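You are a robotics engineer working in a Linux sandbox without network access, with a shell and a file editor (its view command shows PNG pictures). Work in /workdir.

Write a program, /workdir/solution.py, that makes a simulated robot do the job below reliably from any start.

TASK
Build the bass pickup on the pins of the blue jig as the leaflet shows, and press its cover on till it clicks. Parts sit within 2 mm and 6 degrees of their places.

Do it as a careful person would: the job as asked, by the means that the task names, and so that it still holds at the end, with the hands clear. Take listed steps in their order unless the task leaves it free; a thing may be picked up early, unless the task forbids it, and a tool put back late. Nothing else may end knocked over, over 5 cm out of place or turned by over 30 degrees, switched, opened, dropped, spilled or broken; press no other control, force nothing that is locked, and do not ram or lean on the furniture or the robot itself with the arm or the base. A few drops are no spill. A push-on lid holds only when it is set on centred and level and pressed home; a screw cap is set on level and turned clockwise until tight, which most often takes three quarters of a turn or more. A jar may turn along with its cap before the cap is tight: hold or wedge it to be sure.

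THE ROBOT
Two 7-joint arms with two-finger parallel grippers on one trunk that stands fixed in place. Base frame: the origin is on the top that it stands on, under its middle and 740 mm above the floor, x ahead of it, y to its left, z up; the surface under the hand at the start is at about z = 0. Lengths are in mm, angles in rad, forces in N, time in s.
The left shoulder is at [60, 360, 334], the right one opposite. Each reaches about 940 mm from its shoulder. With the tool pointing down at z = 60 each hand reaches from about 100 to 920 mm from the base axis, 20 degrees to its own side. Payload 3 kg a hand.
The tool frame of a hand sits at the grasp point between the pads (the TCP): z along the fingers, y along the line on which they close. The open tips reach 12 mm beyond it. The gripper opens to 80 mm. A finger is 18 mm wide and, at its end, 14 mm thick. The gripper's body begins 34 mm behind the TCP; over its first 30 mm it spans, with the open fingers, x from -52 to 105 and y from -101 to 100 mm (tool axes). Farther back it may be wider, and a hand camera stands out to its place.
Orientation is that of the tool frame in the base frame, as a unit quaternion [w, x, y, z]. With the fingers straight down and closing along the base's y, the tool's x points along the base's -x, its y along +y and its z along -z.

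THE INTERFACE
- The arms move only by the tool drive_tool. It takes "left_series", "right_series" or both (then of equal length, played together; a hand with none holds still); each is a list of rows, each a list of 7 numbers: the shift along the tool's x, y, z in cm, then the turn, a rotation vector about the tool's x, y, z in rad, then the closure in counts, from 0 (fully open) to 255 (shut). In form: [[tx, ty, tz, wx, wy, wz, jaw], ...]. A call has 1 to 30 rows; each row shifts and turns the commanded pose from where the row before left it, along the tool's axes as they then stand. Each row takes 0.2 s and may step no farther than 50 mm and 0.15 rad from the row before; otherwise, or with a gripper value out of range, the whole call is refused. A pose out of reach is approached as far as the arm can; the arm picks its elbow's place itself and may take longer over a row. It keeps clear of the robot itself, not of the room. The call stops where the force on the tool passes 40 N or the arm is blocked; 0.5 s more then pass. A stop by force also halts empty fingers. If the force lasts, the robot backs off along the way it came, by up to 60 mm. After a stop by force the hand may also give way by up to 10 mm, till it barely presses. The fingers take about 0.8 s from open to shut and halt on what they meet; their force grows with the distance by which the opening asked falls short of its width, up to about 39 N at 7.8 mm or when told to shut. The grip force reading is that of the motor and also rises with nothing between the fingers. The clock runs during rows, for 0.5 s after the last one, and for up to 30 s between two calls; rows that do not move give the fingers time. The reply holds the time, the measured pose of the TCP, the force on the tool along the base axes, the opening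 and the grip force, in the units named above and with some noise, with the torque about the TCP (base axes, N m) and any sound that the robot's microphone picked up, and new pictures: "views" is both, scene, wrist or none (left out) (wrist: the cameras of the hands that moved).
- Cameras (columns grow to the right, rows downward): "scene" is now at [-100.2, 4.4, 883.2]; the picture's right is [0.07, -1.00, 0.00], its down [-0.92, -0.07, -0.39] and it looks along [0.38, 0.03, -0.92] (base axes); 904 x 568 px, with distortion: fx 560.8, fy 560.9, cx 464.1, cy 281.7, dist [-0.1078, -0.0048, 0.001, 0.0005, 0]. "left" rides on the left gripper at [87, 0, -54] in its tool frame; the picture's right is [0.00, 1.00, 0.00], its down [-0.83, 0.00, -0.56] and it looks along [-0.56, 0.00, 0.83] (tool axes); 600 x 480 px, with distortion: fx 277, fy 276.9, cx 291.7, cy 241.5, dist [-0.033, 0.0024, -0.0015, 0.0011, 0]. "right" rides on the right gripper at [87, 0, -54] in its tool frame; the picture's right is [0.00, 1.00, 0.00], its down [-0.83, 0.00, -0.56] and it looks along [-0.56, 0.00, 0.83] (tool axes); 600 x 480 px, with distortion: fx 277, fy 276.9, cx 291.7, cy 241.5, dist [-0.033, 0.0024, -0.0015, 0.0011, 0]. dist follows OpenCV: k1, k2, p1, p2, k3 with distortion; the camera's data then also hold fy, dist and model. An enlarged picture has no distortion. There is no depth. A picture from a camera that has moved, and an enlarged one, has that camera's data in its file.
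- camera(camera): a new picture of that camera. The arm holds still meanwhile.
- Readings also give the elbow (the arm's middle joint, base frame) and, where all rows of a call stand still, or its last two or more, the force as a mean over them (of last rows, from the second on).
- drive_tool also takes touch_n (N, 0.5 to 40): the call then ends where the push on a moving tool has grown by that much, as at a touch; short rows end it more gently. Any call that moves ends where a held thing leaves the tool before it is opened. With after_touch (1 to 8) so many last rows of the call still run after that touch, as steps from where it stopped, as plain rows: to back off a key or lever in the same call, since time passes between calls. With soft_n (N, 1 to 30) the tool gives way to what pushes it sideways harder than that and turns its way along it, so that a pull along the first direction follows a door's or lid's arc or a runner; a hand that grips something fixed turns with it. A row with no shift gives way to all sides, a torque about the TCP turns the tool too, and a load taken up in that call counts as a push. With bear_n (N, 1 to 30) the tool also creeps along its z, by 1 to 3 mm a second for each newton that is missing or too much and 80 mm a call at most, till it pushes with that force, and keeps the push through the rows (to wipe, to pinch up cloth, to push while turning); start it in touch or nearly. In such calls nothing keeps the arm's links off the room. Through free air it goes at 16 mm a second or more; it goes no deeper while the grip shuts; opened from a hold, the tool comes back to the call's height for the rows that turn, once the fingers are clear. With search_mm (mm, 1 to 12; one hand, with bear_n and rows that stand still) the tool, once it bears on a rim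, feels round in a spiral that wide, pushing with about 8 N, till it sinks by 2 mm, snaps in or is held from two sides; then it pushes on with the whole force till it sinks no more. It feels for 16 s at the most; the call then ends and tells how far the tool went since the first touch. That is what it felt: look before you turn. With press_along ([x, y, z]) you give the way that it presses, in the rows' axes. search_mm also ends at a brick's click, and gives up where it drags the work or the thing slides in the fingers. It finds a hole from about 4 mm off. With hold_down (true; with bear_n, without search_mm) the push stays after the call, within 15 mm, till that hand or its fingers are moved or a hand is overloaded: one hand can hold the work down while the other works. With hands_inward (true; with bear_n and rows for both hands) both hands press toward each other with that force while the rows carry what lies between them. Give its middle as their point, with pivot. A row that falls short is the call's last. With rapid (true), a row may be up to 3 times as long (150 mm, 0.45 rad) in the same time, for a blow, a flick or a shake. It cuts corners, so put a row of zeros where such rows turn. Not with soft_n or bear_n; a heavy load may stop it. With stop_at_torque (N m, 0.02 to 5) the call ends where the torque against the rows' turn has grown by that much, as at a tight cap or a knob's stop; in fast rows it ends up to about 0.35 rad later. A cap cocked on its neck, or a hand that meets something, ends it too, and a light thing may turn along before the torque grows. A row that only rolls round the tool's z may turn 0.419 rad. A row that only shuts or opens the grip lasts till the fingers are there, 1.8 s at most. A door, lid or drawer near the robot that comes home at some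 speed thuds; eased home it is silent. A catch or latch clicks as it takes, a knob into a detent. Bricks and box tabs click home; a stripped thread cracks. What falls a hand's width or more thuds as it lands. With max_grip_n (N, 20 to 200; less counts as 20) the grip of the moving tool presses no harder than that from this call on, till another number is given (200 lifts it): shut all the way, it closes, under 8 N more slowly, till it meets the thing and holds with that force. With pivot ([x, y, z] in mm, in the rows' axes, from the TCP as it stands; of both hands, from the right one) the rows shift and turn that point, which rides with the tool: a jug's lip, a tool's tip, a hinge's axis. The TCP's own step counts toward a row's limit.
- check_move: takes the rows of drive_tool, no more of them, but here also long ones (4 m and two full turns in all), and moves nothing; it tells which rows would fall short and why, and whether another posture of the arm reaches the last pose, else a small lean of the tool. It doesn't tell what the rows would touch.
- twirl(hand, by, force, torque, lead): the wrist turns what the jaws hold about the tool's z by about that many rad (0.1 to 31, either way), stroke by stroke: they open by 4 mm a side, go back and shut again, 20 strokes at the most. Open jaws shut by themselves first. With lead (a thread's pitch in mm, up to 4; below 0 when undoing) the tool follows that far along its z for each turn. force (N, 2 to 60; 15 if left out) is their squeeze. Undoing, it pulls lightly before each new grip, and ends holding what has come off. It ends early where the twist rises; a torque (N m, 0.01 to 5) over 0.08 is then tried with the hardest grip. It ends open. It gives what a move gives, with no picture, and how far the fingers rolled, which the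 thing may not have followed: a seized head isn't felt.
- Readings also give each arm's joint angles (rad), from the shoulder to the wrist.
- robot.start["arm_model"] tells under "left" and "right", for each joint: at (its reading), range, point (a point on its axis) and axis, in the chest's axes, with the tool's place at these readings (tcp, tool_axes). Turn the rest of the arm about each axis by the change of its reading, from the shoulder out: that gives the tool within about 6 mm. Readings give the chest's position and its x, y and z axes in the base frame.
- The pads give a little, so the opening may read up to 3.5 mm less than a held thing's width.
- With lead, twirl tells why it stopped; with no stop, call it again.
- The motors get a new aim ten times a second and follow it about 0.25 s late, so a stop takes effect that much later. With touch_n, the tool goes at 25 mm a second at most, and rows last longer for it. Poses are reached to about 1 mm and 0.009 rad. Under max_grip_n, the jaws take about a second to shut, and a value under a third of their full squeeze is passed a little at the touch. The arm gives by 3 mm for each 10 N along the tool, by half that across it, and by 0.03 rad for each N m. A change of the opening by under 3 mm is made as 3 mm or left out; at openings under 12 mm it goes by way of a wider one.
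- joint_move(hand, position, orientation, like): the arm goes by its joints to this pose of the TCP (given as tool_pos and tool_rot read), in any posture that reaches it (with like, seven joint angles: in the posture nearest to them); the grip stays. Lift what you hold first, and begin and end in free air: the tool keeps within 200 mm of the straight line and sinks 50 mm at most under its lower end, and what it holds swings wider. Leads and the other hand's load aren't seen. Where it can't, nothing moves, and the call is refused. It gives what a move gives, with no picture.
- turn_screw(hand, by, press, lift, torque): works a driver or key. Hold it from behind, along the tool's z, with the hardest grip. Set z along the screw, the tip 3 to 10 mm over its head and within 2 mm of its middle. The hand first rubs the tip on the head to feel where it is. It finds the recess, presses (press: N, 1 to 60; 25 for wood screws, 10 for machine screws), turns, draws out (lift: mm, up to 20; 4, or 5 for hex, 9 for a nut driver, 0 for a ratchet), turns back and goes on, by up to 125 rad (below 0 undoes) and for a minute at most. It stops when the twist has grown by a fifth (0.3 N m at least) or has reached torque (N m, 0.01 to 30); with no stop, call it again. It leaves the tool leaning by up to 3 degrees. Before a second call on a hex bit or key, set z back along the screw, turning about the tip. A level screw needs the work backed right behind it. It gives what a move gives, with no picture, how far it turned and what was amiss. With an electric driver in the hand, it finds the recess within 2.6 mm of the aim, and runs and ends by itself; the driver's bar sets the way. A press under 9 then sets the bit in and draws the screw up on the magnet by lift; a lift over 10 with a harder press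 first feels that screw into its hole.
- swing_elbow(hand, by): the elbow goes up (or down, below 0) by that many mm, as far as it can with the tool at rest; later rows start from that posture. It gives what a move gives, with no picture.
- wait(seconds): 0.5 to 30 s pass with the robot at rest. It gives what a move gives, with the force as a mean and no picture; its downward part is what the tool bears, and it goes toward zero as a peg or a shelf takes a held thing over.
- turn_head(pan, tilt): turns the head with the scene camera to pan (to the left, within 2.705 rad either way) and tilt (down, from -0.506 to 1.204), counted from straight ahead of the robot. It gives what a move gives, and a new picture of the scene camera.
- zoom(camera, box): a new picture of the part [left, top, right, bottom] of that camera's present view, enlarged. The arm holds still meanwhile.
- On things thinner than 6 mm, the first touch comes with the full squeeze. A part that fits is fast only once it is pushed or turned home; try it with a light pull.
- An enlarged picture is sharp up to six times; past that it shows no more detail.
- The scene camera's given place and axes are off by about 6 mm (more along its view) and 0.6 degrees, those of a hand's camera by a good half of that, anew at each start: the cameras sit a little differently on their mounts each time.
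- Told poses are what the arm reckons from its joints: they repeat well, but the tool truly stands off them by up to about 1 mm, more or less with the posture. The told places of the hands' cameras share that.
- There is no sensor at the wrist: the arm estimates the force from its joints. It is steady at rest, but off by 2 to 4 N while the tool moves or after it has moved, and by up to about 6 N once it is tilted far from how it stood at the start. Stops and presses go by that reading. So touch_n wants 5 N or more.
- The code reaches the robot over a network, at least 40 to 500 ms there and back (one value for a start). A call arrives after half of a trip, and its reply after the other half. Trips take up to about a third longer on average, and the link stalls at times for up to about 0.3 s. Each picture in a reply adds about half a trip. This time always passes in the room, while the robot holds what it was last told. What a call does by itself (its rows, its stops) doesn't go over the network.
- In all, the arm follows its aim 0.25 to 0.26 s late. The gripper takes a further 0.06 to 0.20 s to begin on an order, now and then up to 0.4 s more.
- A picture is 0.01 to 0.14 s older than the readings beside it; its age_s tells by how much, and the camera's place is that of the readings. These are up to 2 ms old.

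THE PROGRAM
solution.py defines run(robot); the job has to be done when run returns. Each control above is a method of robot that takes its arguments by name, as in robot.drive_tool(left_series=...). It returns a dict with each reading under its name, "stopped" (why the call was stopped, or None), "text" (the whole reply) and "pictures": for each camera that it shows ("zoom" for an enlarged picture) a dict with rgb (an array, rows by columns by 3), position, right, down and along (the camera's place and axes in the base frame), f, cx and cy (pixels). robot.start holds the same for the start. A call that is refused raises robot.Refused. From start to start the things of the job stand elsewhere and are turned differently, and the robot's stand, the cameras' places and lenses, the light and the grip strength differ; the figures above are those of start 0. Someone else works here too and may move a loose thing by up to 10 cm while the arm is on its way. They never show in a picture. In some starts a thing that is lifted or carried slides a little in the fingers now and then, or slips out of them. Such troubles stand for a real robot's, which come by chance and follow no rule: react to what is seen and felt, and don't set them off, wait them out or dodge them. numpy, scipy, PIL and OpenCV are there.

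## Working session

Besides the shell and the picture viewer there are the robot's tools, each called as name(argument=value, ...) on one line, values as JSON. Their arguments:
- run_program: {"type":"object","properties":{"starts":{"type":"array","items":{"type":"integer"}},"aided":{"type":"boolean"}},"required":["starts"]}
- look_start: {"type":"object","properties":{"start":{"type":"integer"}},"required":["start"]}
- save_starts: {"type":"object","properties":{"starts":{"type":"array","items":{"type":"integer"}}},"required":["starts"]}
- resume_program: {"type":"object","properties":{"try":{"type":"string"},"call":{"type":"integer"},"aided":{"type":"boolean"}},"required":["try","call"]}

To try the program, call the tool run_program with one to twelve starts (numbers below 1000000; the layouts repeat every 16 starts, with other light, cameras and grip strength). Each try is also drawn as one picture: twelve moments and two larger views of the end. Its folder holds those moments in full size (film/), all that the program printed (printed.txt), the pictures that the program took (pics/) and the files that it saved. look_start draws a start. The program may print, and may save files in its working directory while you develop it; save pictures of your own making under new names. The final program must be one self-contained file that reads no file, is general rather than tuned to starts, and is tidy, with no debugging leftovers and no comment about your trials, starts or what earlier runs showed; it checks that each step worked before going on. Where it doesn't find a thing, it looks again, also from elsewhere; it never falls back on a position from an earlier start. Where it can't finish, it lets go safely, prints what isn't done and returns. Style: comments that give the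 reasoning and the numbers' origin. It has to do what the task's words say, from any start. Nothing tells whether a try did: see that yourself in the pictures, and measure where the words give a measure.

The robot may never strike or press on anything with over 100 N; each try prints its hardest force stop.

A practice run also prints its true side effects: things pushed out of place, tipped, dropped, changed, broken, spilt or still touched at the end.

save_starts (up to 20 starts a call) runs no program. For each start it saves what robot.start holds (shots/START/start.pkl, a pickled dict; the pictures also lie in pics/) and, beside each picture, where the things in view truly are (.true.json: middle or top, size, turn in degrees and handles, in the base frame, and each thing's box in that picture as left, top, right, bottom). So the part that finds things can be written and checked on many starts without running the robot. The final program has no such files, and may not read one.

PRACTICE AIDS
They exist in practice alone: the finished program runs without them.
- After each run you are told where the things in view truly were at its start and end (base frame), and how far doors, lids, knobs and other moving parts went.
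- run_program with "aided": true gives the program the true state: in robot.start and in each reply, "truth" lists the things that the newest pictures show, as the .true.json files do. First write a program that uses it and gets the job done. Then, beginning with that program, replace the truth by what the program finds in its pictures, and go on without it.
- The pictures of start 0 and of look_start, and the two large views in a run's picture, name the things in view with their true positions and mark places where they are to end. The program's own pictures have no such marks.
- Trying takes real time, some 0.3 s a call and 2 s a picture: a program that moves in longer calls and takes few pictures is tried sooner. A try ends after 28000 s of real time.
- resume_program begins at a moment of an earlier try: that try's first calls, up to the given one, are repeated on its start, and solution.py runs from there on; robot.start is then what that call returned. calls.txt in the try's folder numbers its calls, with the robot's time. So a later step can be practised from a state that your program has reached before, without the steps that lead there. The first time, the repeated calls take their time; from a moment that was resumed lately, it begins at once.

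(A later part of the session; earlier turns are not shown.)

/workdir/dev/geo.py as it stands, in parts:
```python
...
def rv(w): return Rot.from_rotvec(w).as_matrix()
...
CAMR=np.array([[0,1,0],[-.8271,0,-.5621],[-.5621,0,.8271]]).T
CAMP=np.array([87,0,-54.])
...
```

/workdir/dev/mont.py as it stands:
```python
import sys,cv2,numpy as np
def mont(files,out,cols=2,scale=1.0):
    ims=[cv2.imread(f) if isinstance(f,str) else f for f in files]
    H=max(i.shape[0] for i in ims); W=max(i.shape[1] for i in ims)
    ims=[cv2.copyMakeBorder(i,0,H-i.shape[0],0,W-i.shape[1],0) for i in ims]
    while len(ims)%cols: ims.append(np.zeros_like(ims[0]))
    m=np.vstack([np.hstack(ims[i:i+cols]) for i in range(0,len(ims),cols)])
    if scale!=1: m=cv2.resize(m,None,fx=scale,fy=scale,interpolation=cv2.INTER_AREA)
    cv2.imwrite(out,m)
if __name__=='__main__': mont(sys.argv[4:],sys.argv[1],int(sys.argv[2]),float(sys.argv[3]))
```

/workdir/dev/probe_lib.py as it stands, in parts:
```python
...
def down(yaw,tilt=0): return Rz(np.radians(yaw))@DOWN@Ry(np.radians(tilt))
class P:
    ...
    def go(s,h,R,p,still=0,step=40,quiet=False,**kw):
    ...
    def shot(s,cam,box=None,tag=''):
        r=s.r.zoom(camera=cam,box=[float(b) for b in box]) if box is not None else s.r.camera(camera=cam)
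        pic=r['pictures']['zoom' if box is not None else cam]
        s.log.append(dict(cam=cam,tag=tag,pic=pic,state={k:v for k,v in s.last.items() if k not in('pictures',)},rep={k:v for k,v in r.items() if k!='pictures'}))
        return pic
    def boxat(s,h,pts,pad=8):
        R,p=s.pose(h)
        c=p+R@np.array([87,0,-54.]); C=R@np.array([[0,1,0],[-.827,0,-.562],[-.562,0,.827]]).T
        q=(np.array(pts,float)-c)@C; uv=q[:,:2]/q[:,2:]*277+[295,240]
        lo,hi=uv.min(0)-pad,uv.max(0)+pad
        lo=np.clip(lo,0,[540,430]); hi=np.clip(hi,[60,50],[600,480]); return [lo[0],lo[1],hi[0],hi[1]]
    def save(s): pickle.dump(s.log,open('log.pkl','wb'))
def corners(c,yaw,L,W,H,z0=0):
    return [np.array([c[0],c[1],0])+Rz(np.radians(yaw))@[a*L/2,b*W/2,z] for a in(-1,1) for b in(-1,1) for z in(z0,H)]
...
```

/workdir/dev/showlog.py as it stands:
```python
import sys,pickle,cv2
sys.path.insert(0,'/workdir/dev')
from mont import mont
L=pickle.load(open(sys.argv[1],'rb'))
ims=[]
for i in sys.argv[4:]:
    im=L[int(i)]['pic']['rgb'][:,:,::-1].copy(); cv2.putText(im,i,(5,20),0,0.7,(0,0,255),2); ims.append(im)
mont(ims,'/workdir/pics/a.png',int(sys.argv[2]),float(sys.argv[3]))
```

View /workdir/pics/a.png

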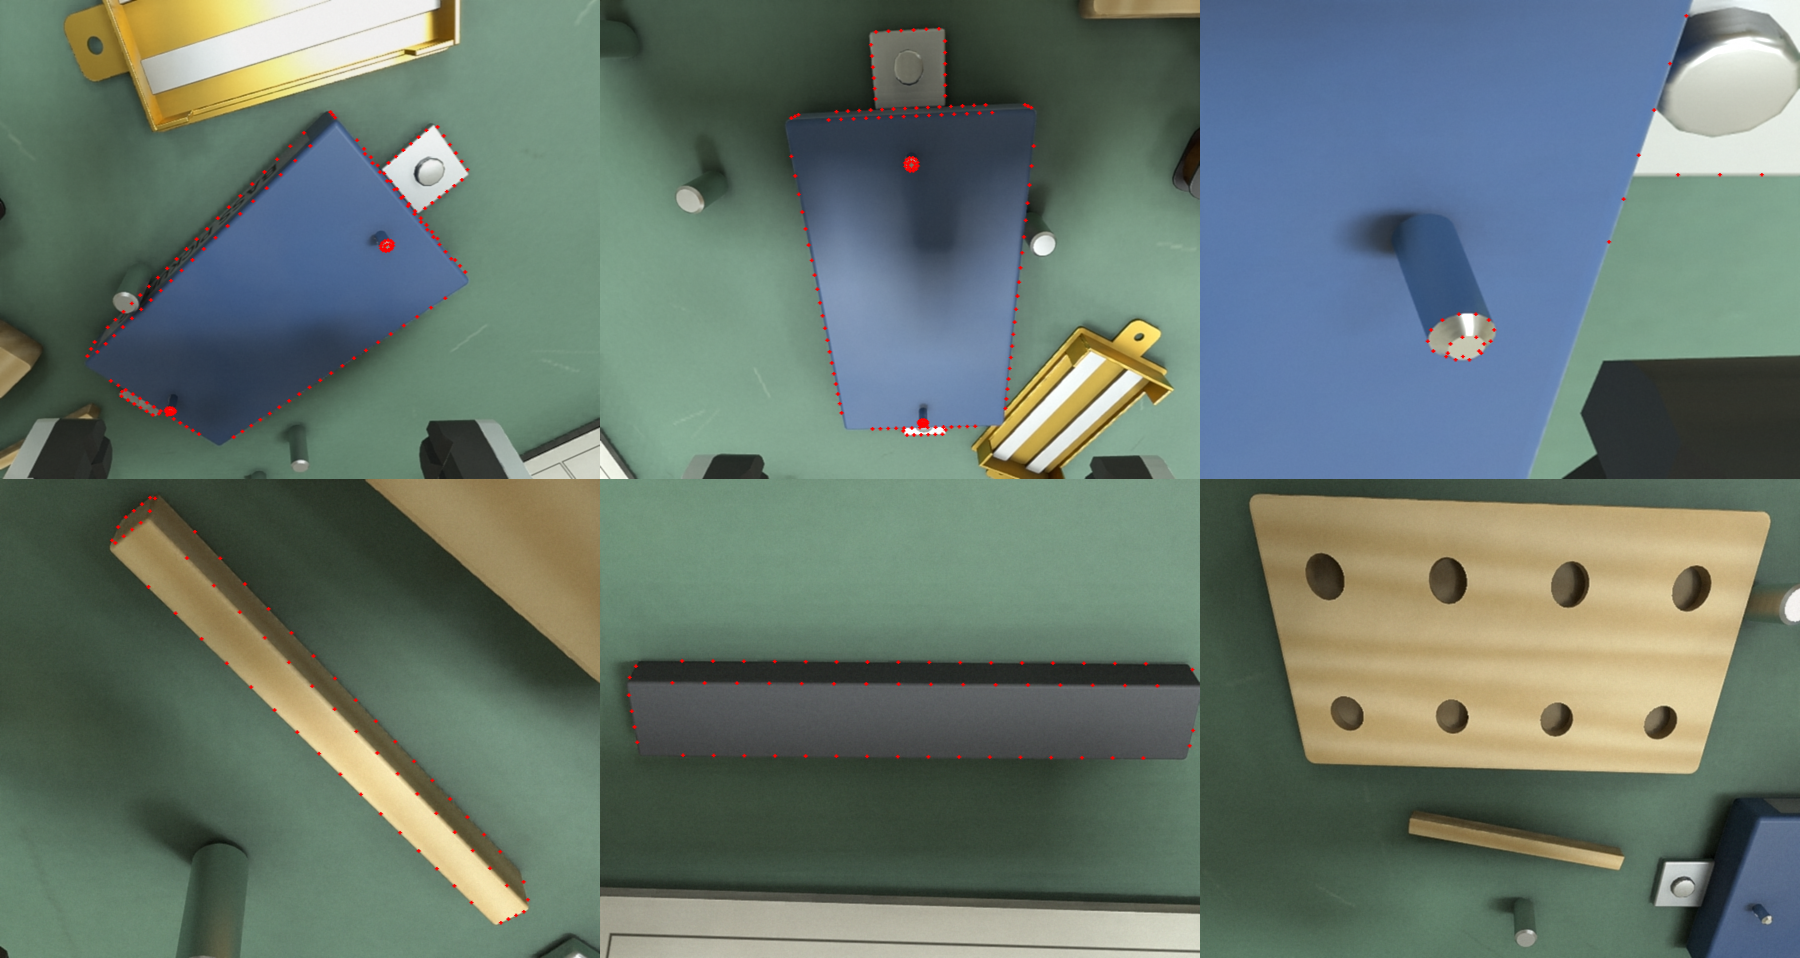

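```bash
cd /workdir/dev; cat > g4.py <<'EOF'
from geo import *
L=pickle.load(open('../runs/004_start0/log.pkl','rb'))
ex=np.array([-1.15,-2.29,-0.85,0.3,0.54,0.13])
def tri(obs):
    A=0;b=0
    for vi,uv,dy in obs:
        pic=L[vi]['pic']; C=rv(ex[3:]/100)@CAMR; c=CAMP+ex[:3]-[0,dy,0]
        d=C@[(uv[0]-pic['cx'])/pic['f'],(uv[1]-pic['cy'])/pic['f'],1]; d/=np.linalg.norm(d)
        Q=np.eye(3)-np.outer(d,d); A=A+Q; b=b+Q@c
    return np.linalg.solve(A,b)
print('pad outer top',tri([(1,(158,285),-40),(3,(195,244),0)]),tri([(2,(445,290),40),(3,(408,244),0)]))
print('pad outer tip',tri([(1,(259,99),-40),(3,(205,87),0)]),tri([(2,(338,103),40),(3,(392,87),0)]))
print('metal outer tip',tri([(1,(203,101),-40),(3,(151,87),0)]),tri([(2,(397,103),40),(3,(444,87),0)]))
print('metal outer top',tri([(1,(85,287),-40),(3,(132,245),0)]),tri([(2,(522,291),40),(3,(472,245),0)]))
print('pad back',tri([(1,(247,424),-40),(3,(219,362),0)]),tri([(2,(347,433),40),(3,(378,362),0)]))
print('pad inner back',tri([(1,(361,423),-40),(2,(233,425),40)]))
print('pad inner tip',tri([(1,(388,100),-40),(2,(196,106),40)]))
print('groove mid',tri([(1,(358,243),-40),(2,(238,244),40)]))
EOF
python3 g4.py
cd ..; cat > dev/t3.py <<'EOF'
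def run(robot):
    s=P(robot)
    s.go('right',down(0),[400,-300,280])
    s.go('left',down(0),[330,150,330])
    s.go('left',down(0,-50),[330,150,330]); 
    s.shot('left',tag='back')
    s.go('left',down(0),[330,150,330])
    # right camera looks sideways at the left hand
    s.go('left',down(0),[380,100,150])
    s.go('right',down(90,15),[380,-150,230])
    s.shot('right',tag='side')
    s.shot('right',s.boxat('right',corners([360,100],0,200,80,280,130)),'side')
    s.shot('right',s.boxat('right',corners([380,100],0,40,100,190,130)),'side')
    s.go('right',down(0),[400,-350,280])
    h='left'
    for t in (0,30,45,55,65,75,-20,-30,-40):
        R=down(60,t)
        s.go(h,R,[270,330+0,140] if False else [400,360,130],quiet=True)
        print('tilt',t,'x axis z',R[2,0].round(2)); s.go(h,R,[400,360,70],quiet=True,touch_n=8)
        if not s.last['stopped']: s.go(h,R,[400,360,-5],touch_n=6,step=5)
        print(s.last['stopped'],s.last['left_tool_pos'],s.last['left_ft_torque'])
        s.go(h,R,[400,360,130],quiet=True)
    s.save()
EOF
cat dev/probe_lib.py dev/t3.py > solution.py
```

```text
pad outer top [11.28 -8.   -7.46] [10.73  8.1  -7.16]
pad outer tip [10.35 -8.08  8.13] [9.97 8.38 8.37]
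metal outer tip [  9.17 -12.98   9.01] [ 9.61 13.03  8.68]
metal outer top [ 11.03 -12.77  -7.42] [10.81 12.92 -7.28]
pad back [-4.88 -6.61 -7.84] [-6.02  6.74 -7.45]
pad inner back [-8.55 -0.05 -5.77]
pad inner tip [ 6.36 -0.33 11.27]
groove mid [3.07 0.   1.21]
```

run_program(starts=[0], aided=true)

```text
start 0: the program ran to its end; ended at 100 s after 47 calls; force stops 2, the hardest at 40 N; side effects: none; picture: runs/007_start0/film.png
truly, at the start (base frame, mm): brass baseplate middle [264.0, 72.0, 7.0], turned 60.0 degrees; ceramic bar magnet middle [493.0, -178.0, 4.0], turned -86.0 degrees; maple spacer middle [318.0, -162.0, 4.0], turned -101.0 degrees; wound coil middle [197.0, -49.0, 7.0], turned 169.0 degrees; maple spacer middle [438.0, -168.0, 4.0], turned -89.0 degrees; wound coil middle [317.0, 224.0, 7.0], turned -108.0 degrees; steel pole piece middle [236.0, -90.0, 12.0], turned 108.0 degrees; steel pole piece middle [416.0, -55.0, 12.0], turned 31.0 degrees; steel pole piece middle [78.0, -246.0, 12.0], turned -119.0 degrees; steel pole piece middle [432.0, -101.0, 12.0], turned -77.0 degrees; steel pole piece middle [103.0, -172.0, 12.0], turned 13.0 degrees; steel pole piece middle [354.0, -158.0, 12.0], turned -111.0 degrees; steel pole piece middle [294.0, -34.0, 12.0], turned 142.0 degrees; steel pole piece middle [427.0, -274.0, 12.0], turned -46.0 degrees; cream pickup cover middle [430.0, 185.0, 12.0], turned -66.0 degrees; bass pickup leaflet middle [623.0, -24.0, 133.0], turned -88.0 degrees
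truly, at the end (base frame, mm): brass baseplate middle [264.0, 72.0, 7.0], turned 60.0 degrees; ceramic bar magnet middle [493.0, -178.0, 4.0], turned -86.0 degrees; maple spacer middle [318.0, -162.0, 4.0], turned -101.0 degrees; wound coil middle [197.0, -49.0, 7.0], turned 169.0 degrees; maple spacer middle [438.0, -168.0, 4.0], turned -89.0 degrees; wound coil middle [317.0, 223.0, 7.0], turned -108.0 degrees; steel pole piece middle [236.0, -90.0, 12.0], turned 108.0 degrees; steel pole piece middle [416.0, -55.0, 12.0], turned 31.0 degrees; steel pole piece middle [78.0, -246.0, 12.0], turned -119.0 degrees; steel pole piece middle [432.0, -101.0, 12.0], turned -77.0 degrees; steel pole piece middle [103.0, -172.0, 12.0], turned 13.0 degrees; steel pole piece middle [354.0, -158.0, 12.0], turned -111.0 degrees; steel pole piece middle [294.0, -34.0, 12.0], turned 142.0 degrees; steel pole piece middle [427.0, -274.0, 12.0], turned -46.0 degrees; cream pickup cover middle [430.0, 185.0, 12.0], turned -66.0 degrees; ukulele neck leaflet middle [627.0, 448.0, 133.0], turned -90.0 degrees
he row's line, as far along as the tool got [399.5, 360.2, 16.7] [-0.09, -0.18, -0.08]
tilt 65 x axis z 0.91
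left go [400. 360.  -5.] err [ 0.  -0.3 33.1] [-0.03 -0.1  -0.06] F [1.5, 5.2, 2.8] w 80.2 0.0 stopped in row 10 (left hand): the force on the tool changed by as much as was asked; the commanded pose now lies on the row's line, as far along as the tool got
stopped in row 10 (left hand): the force on the tool changed by as much as was asked; the commanded pose now lies on the row's line, as far along as the tool got [400.0, 359.7, 28.1] [-0.06, -0.15, 0.14]
tilt 75 x axis z 0.97
left go [400. 360.  -5.] err [ 0.6 -0.2 43.5] [ 0.09  0.14 -0.08] F [2.9, 2.0, 4.1] w 80.2 0.0 stopped in row 8 (left hand): the force on the tool changed by as much as was asked; the commanded pose now lies on the row's line, as far along as the tool got
stopped in row 8 (left hand): the force on the tool changed by as much as was asked; the commanded pose now lies on the row's line, as far along as the tool got [400.6, 359.8, 38.5] [0.25, -0.37, -0.09]
tilt -20 x axis z -0.34
left go [400. 360.  -5.] err [-0.6  0.2 19.4] [-0.23  0.18  0.06] F [-0.8, 0.1, 2.5] w 79.8 0.0 stopped in row 13 (left hand): the force on the tool passed its limit at 40 N (the readings are from after the stop); the commanded pose is now the measured one
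stopped in row 13 (left hand): the force on the tool passed its limit at 40 N (the readings are from after the stop); the commanded pose is now the measured one [399.4, 360.2, 14.4] [-0.08, 0.02, -0.03]
tilt -30 x axis z -0.5
left go [400. 360.  -5.] err [ 0.3 -0.1 20.1] [ 0.21 -0.01  0.06] F [1.5, 0.0, 0.0] w 80.2 0.2 stopped in row 13 (left hand): the force on the tool changed by as much as was asked; the commanded pose now lies on the row's line, as far along as the tool got
stopped in row 13 (left hand): the force on the tool changed by as much as was asked; the commanded pose now lies on the row's line, as far along as the tool got [400.3, 359.9, 15.1] [0.04, 0.11, 0.01]
tilt -40 x axis z -0.64
left go [400. 360.  -5.] err [-0.5 -0.1 39. ] [-0.11 -0.03 -0.03] F [0.2, 0.7, -0.5] w 80.2 0.1 stopped in row 9 (left hand): the force on the tool changed by as much as was asked; the commanded pose now lies on the row's line, as far along as the tool got
stopped in row 9 (left hand): the force on the tool changed by as much as was asked; the commanded pose now lies on the row's line, as far along as the tool got [399.5, 359.9, 34.0] [0.0, -0.04, -0.04]
```

```bash
cd /workdir; cut -c1-200 runs/007_start0/printed.txt | grep -v '^stopped' | sed 's/(left hand): the force on the tool//' | cut -c1-150; python3 dev/showlog.py runs/007_start0/log.pkl 2 1 0 1 2 3
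```

```text
right go [ 400. -300.  280.] err [-0.3 -0.2 -0.6] [ 0.   -0.34  0.11] F [2.3, 1.7, 2.8] w 80.2 0.0 None
left go [330. 150. 330.] err [-0.2  0.2  0.1] [ 0.   -0.23  0.11] F [0.0, 0.8, 2.4] w 80.2 0.0 None
left go [330. 150. 330.] err [0.5 0.  0. ] [-0.41  0.1   0.06] F [-2.0, 1.2, -0.2] w 80.2 0.0 None
left go [330. 150. 330.] err [0.2 0.1 0.2] [-0.11  0.34  0.  ] F [0.7, 0.3, 1.5] w 80.2 0.0 None
left go [380. 100. 150.] err [ 0.3 -0.6  0. ] [0.   0.11 0.  ] F [-0.1, 1.3, 1.7] w 80.2 0.0 None
right go [ 380. -150.  230.] err [-0.8  0.6 -0.3] [-0.03 -0.06  0.17] F [0.8, -0.3, 0.3] w 80.2 0.0 None
right go [ 400. -350.  280.] err [-0.3 -0.1 -0.6] [ 0.23  0.   -0.23] F [0.6, 1.3, 1.7] w 80.2 0.0 None
tilt 0 x axis z 0.0
left go [400. 360.  -5.] err [-0.3 -0.4 17.8] [0.  0.  0.1] F [1.5, 1.8, 1.2] w 80.2 0.1 stopped in row 13  passed its limit at 40 N (the readings are
tilt 30 x axis z 0.5
left go [400. 360.  -5.] err [-0.3  0.  20.1] [-0.01 -0.17 -0.09] F [2.9, 1.1, 2.8] w 80.2 0.0 stopped in row 13  changed by as much as was asked; the
tilt 45 x axis z 0.71
left go [400. 360.  -5.] err [ 0.6  0.2 19.9] [0.18 0.06 0.06] F [1.4, 2.0, 3.9] w 80.2 0.0 stopped in row 13  changed by as much as was asked; the co
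tilt 55 x axis z 0.82
left go [400. 360.  -5.] err [-0.5  0.2 21.7] [ 0.01 -0.09  0.22] F [1.4, 2.5, 3.0] w 80.2 0.0 stopped in row 12  changed by as much as was asked; the
tilt 65 x axis z 0.91
left go [400. 360.  -5.] err [ 0.  -0.3 33.1] [-0.03 -0.1  -0.06] F [1.5, 5.2, 2.8] w 80.2 0.0 stopped in row 10  changed by as much as was asked; the
tilt 75 x axis z 0.97
left go [400. 360.  -5.] err [ 0.6 -0.2 43.5] [ 0.09  0.14 -0.08] F [2.9, 2.0, 4.1] w 80.2 0.0 stopped in row 8  changed by as much as was asked; the 
tilt -20 x axis z -0.34
left go [400. 360.  -5.] err [-0.6  0.2 19.4] [-0.23  0.18  0.06] F [-0.8, 0.1, 2.5] w 79.8 0.0 stopped in row 13  passed its limit at 40 N (the readi
tilt -30 x axis z -0.5
left go [400. 360.  -5.] err [ 0.3 -0.1 20.1] [ 0.21 -0.01  0.06] F [1.5, 0.0, 0.0] w 80.2 0.2 stopped in row 13  changed by as much as was asked; the
tilt -40 x axis z -0.64
left go [400. 360.  -5.] err [-0.5 -0.1 39. ] [-0.11 -0.03 -0.03] F [0.2, 0.7, -0.5] w 80.2 0.1 stopped in row 9  changed by as much as was asked; the
```

View /workdir/pics/a.png

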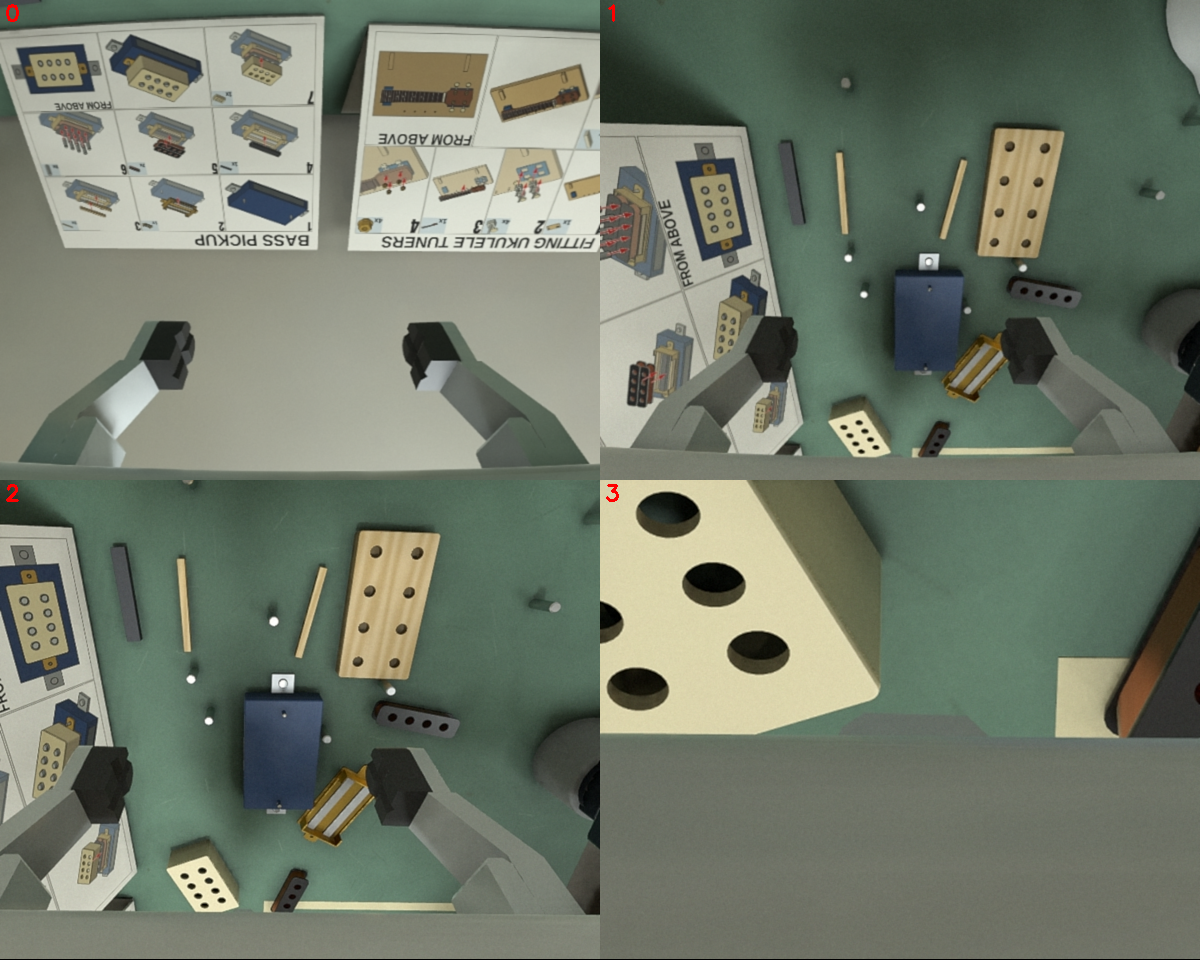

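```bash
cd /workdir; cat > dev/t4.py <<'EOF'
def run(robot):
    s=P(robot)
    s.go('right',down(0),[400,-300,280])
    s.go('left',down(0),[380,100,250])
    s.go('left',down(0,75),[330,60,330])
    s.shot('left',tag='back')
    s.go('left',down(0),[380,100,250])
    s.go('left',down(60),[380,150,150])
    s.go('right',down(90,-45),[380,-150,200])
    s.shot('right',tag='side')
    s.go('right',down(0),[400,-300,250])
    s.go('left',down(0),[400,200,250])
    def chk(h,R,p):
        rows=s.rows(h,R,np.array([p[0],p[1],150.]),n=12)+s.rows(h,R,np.array(p,float),n=4,frm=(R,np.array([p[0],p[1],150.])))
        t=time.time(); r=robot.check_move(**{h+'_series':rows})
        return r
    r=chk('right',down(0),[300,-200,30]); print(r.keys(),r['text'])
    for p in ([78,-246,30],[40,-114,14],[103,-172,30],[149,-413,30]):
        for h in('left','right'):
            for yaw in (-90,0,90):
                print(p,h,yaw,chk(h,down(yaw),p)['text'][:600].replace('\n',' | '))
    s.save()
EOF
cat dev/probe_lib.py dev/t4.py > solution.py
```

```text
(no output)
```

run_program(starts=[0], aided=true)

```text
start 0: the program ran to its end; ended at 24 s after 35 calls; force stops 0; side effects: none; picture: runs/008_start0/film.png
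truly, at the start (base frame, mm): brass baseplate middle [264.0, 72.0, 7.0], turned 60.0 degrees; ceramic bar magnet middle [493.0, -178.0, 4.0], turned -86.0 degrees; maple spacer middle [318.0, -162.0, 4.0], turned -101.0 degrees; wound coil middle [197.0, -49.0, 7.0], turned 169.0 degrees; maple spacer middle [438.0, -168.0, 4.0], turned -89.0 degrees; wound coil middle [317.0, 224.0, 7.0], turned -108.0 degrees; steel pole piece middle [236.0, -90.0, 12.0], turned 108.0 degrees; steel pole piece middle [416.0, -55.0, 12.0], turned 31.0 degrees; steel pole piece middle [78.0, -246.0, 12.0], turned -119.0 degrees; steel pole piece middle [432.0, -101.0, 12.0], turned -77.0 degrees; steel pole piece middle [103.0, -172.0, 12.0], turned 13.0 degrees; steel pole piece middle [354.0, -158.0, 12.0], turned -111.0 degrees; steel pole piece middle [294.0, -34.0, 12.0], turned 142.0 degrees; steel pole piece middle [427.0, -274.0, 12.0], turned -46.0 degrees; cream pickup cover middle [430.0, 185.0, 12.0], turned -66.0 degrees; bass pickup leaflet middle [623.0, -24.0, 133.0], turned -88.0 degrees
truly, at the end (base frame, mm): brass baseplate middle [264.0, 72.0, 7.0], turned 60.0 degrees; ceramic bar magnet middle [493.0, -178.0, 4.0], turned -86.0 degrees; maple spacer middle [318.0, -162.0, 4.0], turned -101.0 degrees; wound coil middle [197.0, -49.0, 7.0], turned 169.0 degrees; maple spacer middle [438.0, -168.0, 4.0], turned -89.0 degrees; wound coil middle [317.0, 224.0, 7.0], turned -108.0 degrees; steel pole piece middle [236.0, -90.0, 12.0], turned 108.0 degrees; steel pole piece middle [416.0, -55.0, 12.0], turned 31.0 degrees; steel pole piece middle [78.0, -246.0, 12.0], turned -119.0 degrees; steel pole piece middle [432.0, -101.0, 12.0], turned -77.0 degrees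; steel pole piece middle [103.0, -172.0, 12.0], turned 13.0 degrees; steel pole piece middle [354.0, -158.0, 12.0], turned -111.0 degrees; steel pole piece middle [294.0, -34.0, 12.0], turned 142.0 degrees; steel pole piece middle [427.0, -274.0, 12.0], turned -46.0 degrees; cream pickup cover middle [430.0, 185.0, 12.0], turned -66.0 degrees; pole block middle [249.0, -167.0, 7.0], turned -92.0 degrees
h the tool turned by [-0.262, 0.0, 0.0] rad about the base axes)
[103, -172, 30] left 90 left hand would fall short: row 10, 11, 12 (row 10: the arm would meet the robot's body; short by 14.0 mm and 0.052 rad; no clear posture reaches the last pose from here; it does with the tool turned by [-0.262, 0.0, 0.0] rad about the base axes)
[103, -172, 30] right -90 right hand would fall short: row 6, 7, 8, 9, 10, 11, 12, 13, 14, 15, 16 (row 6: joint 2, 4 at its end (1 is at the shoulder); short by 23.0 mm and 0.105 rad; another posture of the arm reaches the last pose)
[103, -172, 30] right 0 right hand would fall short: row 6, 7, 8, 9, 10, 11, 12, 13, 14, 15, 16 (row 6: joint 2, 4 at its end (1 is at the shoulder); short by 23.0 mm and 0.0 rad; no clear posture reaches the last pose from here; it does with the tool turned by [-0.262, 0.0, 0.0] rad about the base axes)
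[103, -172, 30] right 90 right hand would fall short: row 6, 7, 8, 9, 10, 13, 14, 15, 16 (row 6: joint 2, 4 at its end (1 is at the shoulder); short by 23.0 mm and 0.105 rad; no clear posture reaches the last pose from here; it does with the tool turned by [-0.262, 0.0, 0.0] rad about the base axes)
[149, -413, 30] left -90 left hand would fall short: row 7, 8, 9, 10, 11, 12, 13, 14, 15, 16 (row 7: the arm would meet the other arm; short by 9.0 mm and 0.017 rad; no clear posture reaches the last pose from here)
[149, -413, 30] left 0 left hand would fall short: row 7, 8, 9, 10, 11, 12, 13, 14, 15, 16 (row 7: the arm would meet the other arm; short by 9.0 mm and 0.0 rad; no clear posture reaches the last pose from here)
[149, -413, 30] left 90 left hand would fall short: row 7, 8, 9, 10, 11, 12, 13, 14, 15, 16 (row 7: the arm would meet the other arm; short by 10.0 mm and 0.017 rad; no clear posture reaches the last pose from here)
[149, -413, 30] right -90 right hand would fall short: row 5, 6, 7, 8, 9, 10, 11, 12, 13, 14, 15, 16 (row 5: the arm would meet the robot's body; short by 18.0 mm and 0.105 rad; no clear posture reaches the last pose from here)
[149, -413, 30] right 0 right hand would fall short: row 5, 6, 7, 8, 9, 10, 11, 12, 13, 14, 15, 16 (row 5: the arm would meet the robot's body; short by 18.0 mm and 0.0 rad; no clear posture reaches the last pose from here)
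[149, -413, 30] right 90 right hand would fall short: row 5, 6, 7, 8, 9, 10, 11, 12, 13, 14, 15, 16 (row 5: the arm would meet the robot's body; short by 18.0 mm and 0.105 rad; no clear posture reaches the last pose from here)
```

```bash
cd /workdir; tail -n +9 runs/008_start0/printed.txt | head -16 | sed -E 's/row ([0-9]+)(, [0-9]+)+/rows \1../; s/hand would fall short//; s/rad about the base axes//; s/reaches the last pose//' | cut -c1-230; python3 dev/showlog.py runs/008_start0/log.pkl 2 1 0 1
```

```text
dict_keys(['stopped', 'text', 'every row is in reach', 'truth', 'pictures']) every row is in reach
[78, -246, 30] left -90 left : rows 11.. (row 11: the arm would meet the other arm; short by 28.0 mm and 0.07 rad; no clear posture  from here)
[78, -246, 30] left 0 left : rows 11.. (row 11: the arm would meet the other arm; short by 28.0 mm and 0.0 rad; no clear posture  from here)
[78, -246, 30] left 90 left : rows 10.. (row 10: the arm would meet the robot's body; short by 39.0 mm and 0.105 rad; no clear posture  from here)
[78, -246, 30] right -90 right : rows 5.. (row 5: the arm would meet the robot's body; short by 23.0 mm and 0.105 rad; no clear posture  from here)
[78, -246, 30] right 0 right : rows 5.. (row 5: the arm would meet the robot's body; short by 22.0 mm and 0.0 rad; no clear posture  from here)
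[78, -246, 30] right 90 right : rows 5.. (row 5: the arm would meet the robot's body; short by 23.0 mm and 0.105 rad; no clear posture  from here)
[40, -114, 14] left -90 left : rows 11.. (row 11: the arm would meet the robot's body; short by 19.0 mm and 0.07 rad; no clear posture  from here; it does with the tool turned by [0.0, 0.262, 0.0] )
[40, -114, 14] left 0 left : rows 11.. (row 11: the arm would meet the robot's body; short by 19.0 mm and 0.0 rad; no clear posture  from here; it does with the tool turned by [0.192, 0.192, 0.0] )
[40, -114, 14] left 90 left : rows 10.. (row 10: the arm would meet the robot's body; short by 41.0 mm and 0.14 rad; another posture of the arm )
[40, -114, 14] right -90 right : rows 5.. (row 5: joint 2, 4 at its end (1 is at the shoulder); short by 10.0 mm and 0.035 rad; no clear posture  from here; it does with the tool turned by [0.192, 0.192, 0.0] )
[40, -114, 14] right 0 right : rows 5.. (row 5: joint 2, 4 at its end (1 is at the shoulder); short by 10.0 mm and 0.0 rad; no clear posture  from here; it does with the tool turned by [0.192, 0.192, 0.0] )
[40, -114, 14] right 90 right : rows 5.. (row 5: joint 2, 4 at its end (1 is at the shoulder); short by 10.0 mm and 0.035 rad; another posture of the arm )
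[103, -172, 30] left -90 every row is in reach
[103, -172, 30] left 0 left : rows 14.. (row 14: the arm would meet the robot's body; short by 30.0 mm and 0.0 rad; no clear posture  from here; it does with the tool turned by [-0.262, 0.0, 0.0] )
[103, -172, 30] left 90 left : rows 10.. (row 10: the arm would meet the robot's body; short by 14.0 mm and 0.052 rad; no clear posture  from here; it does with the tool turned by [-0.262, 0.0, 0.0] )
```

View /workdir/pics/a.png

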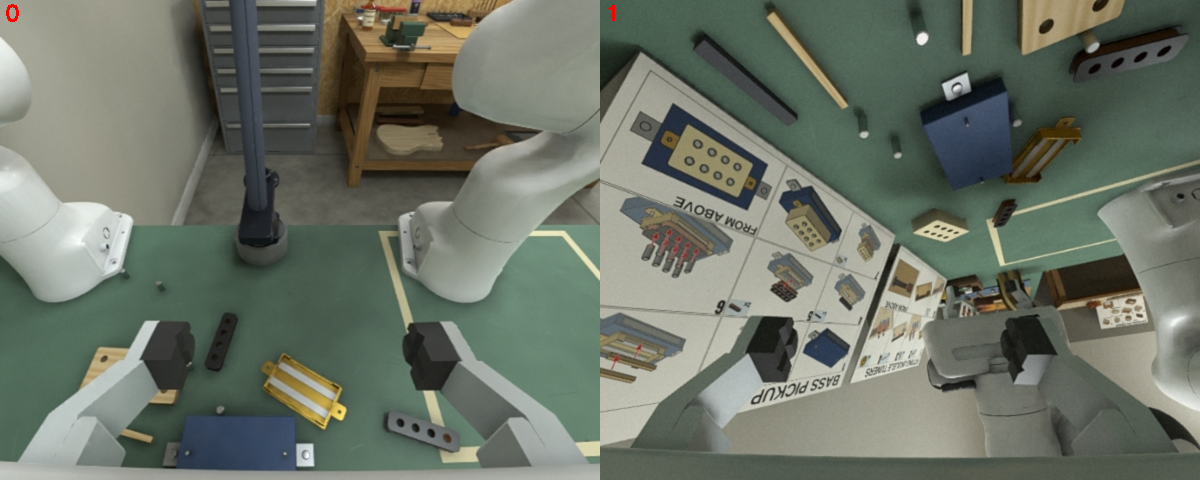

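```bash
cd /workdir/dev; cat > k0.py <<'EOF'
import pickle,numpy as np
from scipy.spatial.transform import Rotation as Rot
np.set_printoptions(precision=2,suppress=True,linewidth=200)
st=pickle.load(open('../shots/0/start.pkl','rb'))
def fk(m,q):
    R=np.eye(3); p=np.zeros(3)
    for a,pt,d in zip(m['axis'],m['point'],np.array(q)-m['at']):
        a=np.array(a)/np.linalg.norm(a); r=Rot.from_rotvec(a*d).as_matrix()
        p=p+R@(pt-r@pt); R=R@r
    return R,p
L=pickle.load(open('../runs/006_start0/log.pkl','rb'))
for l in L[::7]:
    h=l['cam']; m=st['arm_model'][h]; R,p=fk(m,l['state'][h+'_joint angles'])
    print(h,R@m['tcp']+p+[0,0,334]-l['state'][h+'_tool_pos'],l['state'][h+'_joint angles'])
for h in('left','right'):
    m=st['arm_model'][h]
    for i in range(7):
        mm={k:m[k][:i] for k in('axis','point','at')}; R,p=fk(mm,np.zeros(i)) if i else (np.eye(3),np.zeros(3))
        print(h,i,R@m['point'][i]+p,R@m['axis'][i])
    R,p=fk(m,np.zeros(7)); print(R@m['tcp']+p,(R@np.array(m['tool_axes']).T).round(2).tolist())
for s in range(16):
    d=pickle.load(open(f'../shots/{s}/start.pkl','rb')); print(s,np.array(d['left_joint angles']),np.array(d['right_joint angles']))
EOF
python3 k0.py
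```

```text
left [-0.5  -0.24 -0.09] [0.62, 0.173, 0.255, 2.862, -0.368, 0.124, 0.709]
left [-0.27  0.31 -0.06] [0.782, 0.176, 0.147, 2.852, -0.23, 0.117, 1.412]
left [ 0.37 -0.73  0.34] [0.96, -0.049, -0.14, 2.923, -0.01, 0.265, 1.874]
left [-0.11  0.14 -0.01] [-1.004, -0.597, 1.902, 2.878, 1.497, 0.56, 0.731]
left [-0.26  0.03 -0.19] [-0.885, -0.637, 2.019, 2.501, 1.096, 0.646, 0.222]
left [ 0.4   0.46 -0.05] [-0.995, -0.499, 2.037, 2.508, 0.897, 0.583, -0.494]
left [ 0.21  0.75 -0.05] [-1.079, -0.374, 2.08, 2.51, 0.663, 0.545, -1.094]
right [-0.11 -0.02  0.18] [0.386, 0.154, 0.173, 2.932, -0.492, 0.065, 1.243]
right [0.39 0.15 0.3 ] [2.513, 0.492, -1.599, 2.869, 1.089, 0.564, -0.101]
left 0 [ 60. 360.   0.] [ 0.  0. -1.]
left 1 [ 60. 360.   0.] [-0.  1.  0.]
left 2 [ 59.98 359.96 315.99] [ 0.  0. -1.]
left 3 [142.54 360.03 316.08] [-0.  1. -0.]
left 4 [ 60.04 360.01 700.08] [-0. -0. -1.]
left 5 [ 60.04 360.01 700.08] [-0.  1. -0.]
left 6 [-27.92 360.08 807.13] [-0. -0. -1.]
[-27.86 360.03 907.13] [[1.0, -0.0, 0.0], [0.0, 1.0, 0.0], [-0.0, -0.0, 1.0]]
right 0 [  60. -360.    0.] [0. 0. 1.]
right 1 [  60. -360.    0.] [-0.  1.  0.]
right 2 [  59.98 -360.01  316.08] [-0.  0.  1.]
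right 3 [ 142.52 -360.03  316.09] [-0.  1. -0.]
right 4 [  60.1  -360.01  700.09] [-0.  0.  1.]
right 5 [  60.1  -360.01  700.09] [-0.  1.  0.]
right 6 [ -27.95 -359.99  807.09] [-0.  0.  1.]
[ -27.95 -360.    907.09] [[1.0, 0.0, -0.0], [-0.0, 1.0, 0.0], [0.0, -0.0, 1.0]]
0 [ 0.27 -0.09  0.1   2.24  0.01  0.98  0.37] [ 0.07  0.03  0.04  2.17 -0.    0.94  0.12]
1 [ 0.46  0.1   0.07  2.   -0.01  1.04  0.54] [ 0.02 -0.73 -0.02  2.74 -0.02  1.13  0.01]
2 [ 0.18 -0.12  0.09  2.19  0.01  1.07  0.27] [ 0.17 -0.16  0.09  2.25  0.02  1.05  0.26]
3 [0.07 0.01 0.06 2.03 0.   1.11 0.13] [ 0.07 -0.13  0.1   2.17  0.02  1.1   0.17]
4 [ 0.25  0.34  0.08  1.69 -0.03  1.11  0.34] [ 0.1  -0.25  0.12  2.49  0.04  0.9   0.18]
5 [ 0.12 -0.34  0.17  2.46  0.07  1.01  0.25] [ 0.24 -0.16  0.1   2.24  0.02  1.06  0.33]
6 [ 0.7   0.46  0.01  1.54 -0.    1.14  0.7 ] [-1.52 -0.31 -0.03  2.56 -0.01  0.89 -1.54]
7 [ 0.05 -0.02  0.04  2.11  0.    1.05  0.09] [ 0.13 -0.15  0.09  2.36  0.02  0.93  0.21]
8 [-0.06 -0.13  0.48  2.31  0.07  0.95  0.38] [-0.09 -0.16  0.    2.2   0.    1.1  -0.09]
9 [ 0.06 -0.05  0.02  2.16  0.    1.03  0.08] [ 0.17  0.22  0.08  1.94 -0.02  0.98  0.26]
10 [ 0.31  0.    0.11  2.22 -0.    0.92  0.42] [ 0.03 -0.35  0.08  2.39  0.03  1.1   0.09]
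11 [ 0.09 -0.29  0.1   2.48  0.04  0.95  0.16] [ 0.35  0.04  0.08  1.98 -0.    1.13  0.43]
12 [ 0.71  0.41  0.05  1.6  -0.02  1.13  0.76] [-0.36 -0.56  0.    2.57  0.    1.14 -0.36]
13 [ 0.31 -0.16  0.1   2.24  0.02  1.06  0.4 ] [ 0.01  0.03  0.02  2.11 -0.    1.    0.03]
14 [ 0.35 -0.07  0.12  2.15  0.01  1.06  0.46] [-0.04 -0.19  0.01  2.3   0.    1.03 -0.03]
15 [ 0.   -0.07 -0.04  2.18 -0.    1.03 -0.03] [ 0.33 -0.06  0.09  2.22  0.01  0.98  0.41]
```

```bash
cd /workdir/dev; cat > k1.py <<'EOF'
import pickle,numpy as np,cv2
from mont import mont
L=pickle.load(open('../runs/008_start0/log.pkl','rb'))
st=pickle.load(open('../shots/0/start.pkl','rb'))
a=L[0]['pic']; b=st['pictures']['scene']
def proj(pic,P):
    C=np.array([pic['right'],pic['down'],pic['along']]); q=(np.array(P,float)-pic['position'])@C.T
    uv,_=cv2.projectPoints(q,np.zeros(3),np.zeros(3),np.array([[pic['f'],0,pic['cx']],[0,pic['fy'],pic['cy']],[0,0,1]]),np.array(pic['dist'],float))
    return uv[:,0]
def draw(pic,k,box):
    im=cv2.resize(pic['rgb'][:,:,::-1],None,fx=k,fy=k,interpolation=cv2.INTER_CUBIC)
    t=np.linspace(0,2*np.pi,40)
    def poly(P,c): cv2.polylines(im,[((proj(pic,P)+.5)*k).astype(np.int32)],False,c,1)
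    for z in (0,40): poly(np.c_[55*np.cos(t),55*np.sin(t),0*t+z],(0,0,255))
    poly([[0,0,100],[-60,0,380],[-110,0,620]],(0,255,255))
    poly([[60,25,100],[60,-25,100],[-40,-25,100],[-40,25,100],[60,25,100]],(255,0,255))
    for y in(-360,360):
        poly(np.c_[60+72*np.cos(t),y+72*np.sin(t),0*t],(0,0,255))
        poly([[132,y-95,0],[132,y+95,0],[-94,y+95,0],[-94,y-95,0],[132,y-95,0]],(255,255,0))
    return im[box[1]*k:box[3]*k,box[0]*k:box[2]*k]
mont([draw(a,2,[0,0,600,320]),draw(b,2,[170,300,790,568])],'../pics/a.png',1)
EOF
python3 k1.py
```

```text
(no output)
```

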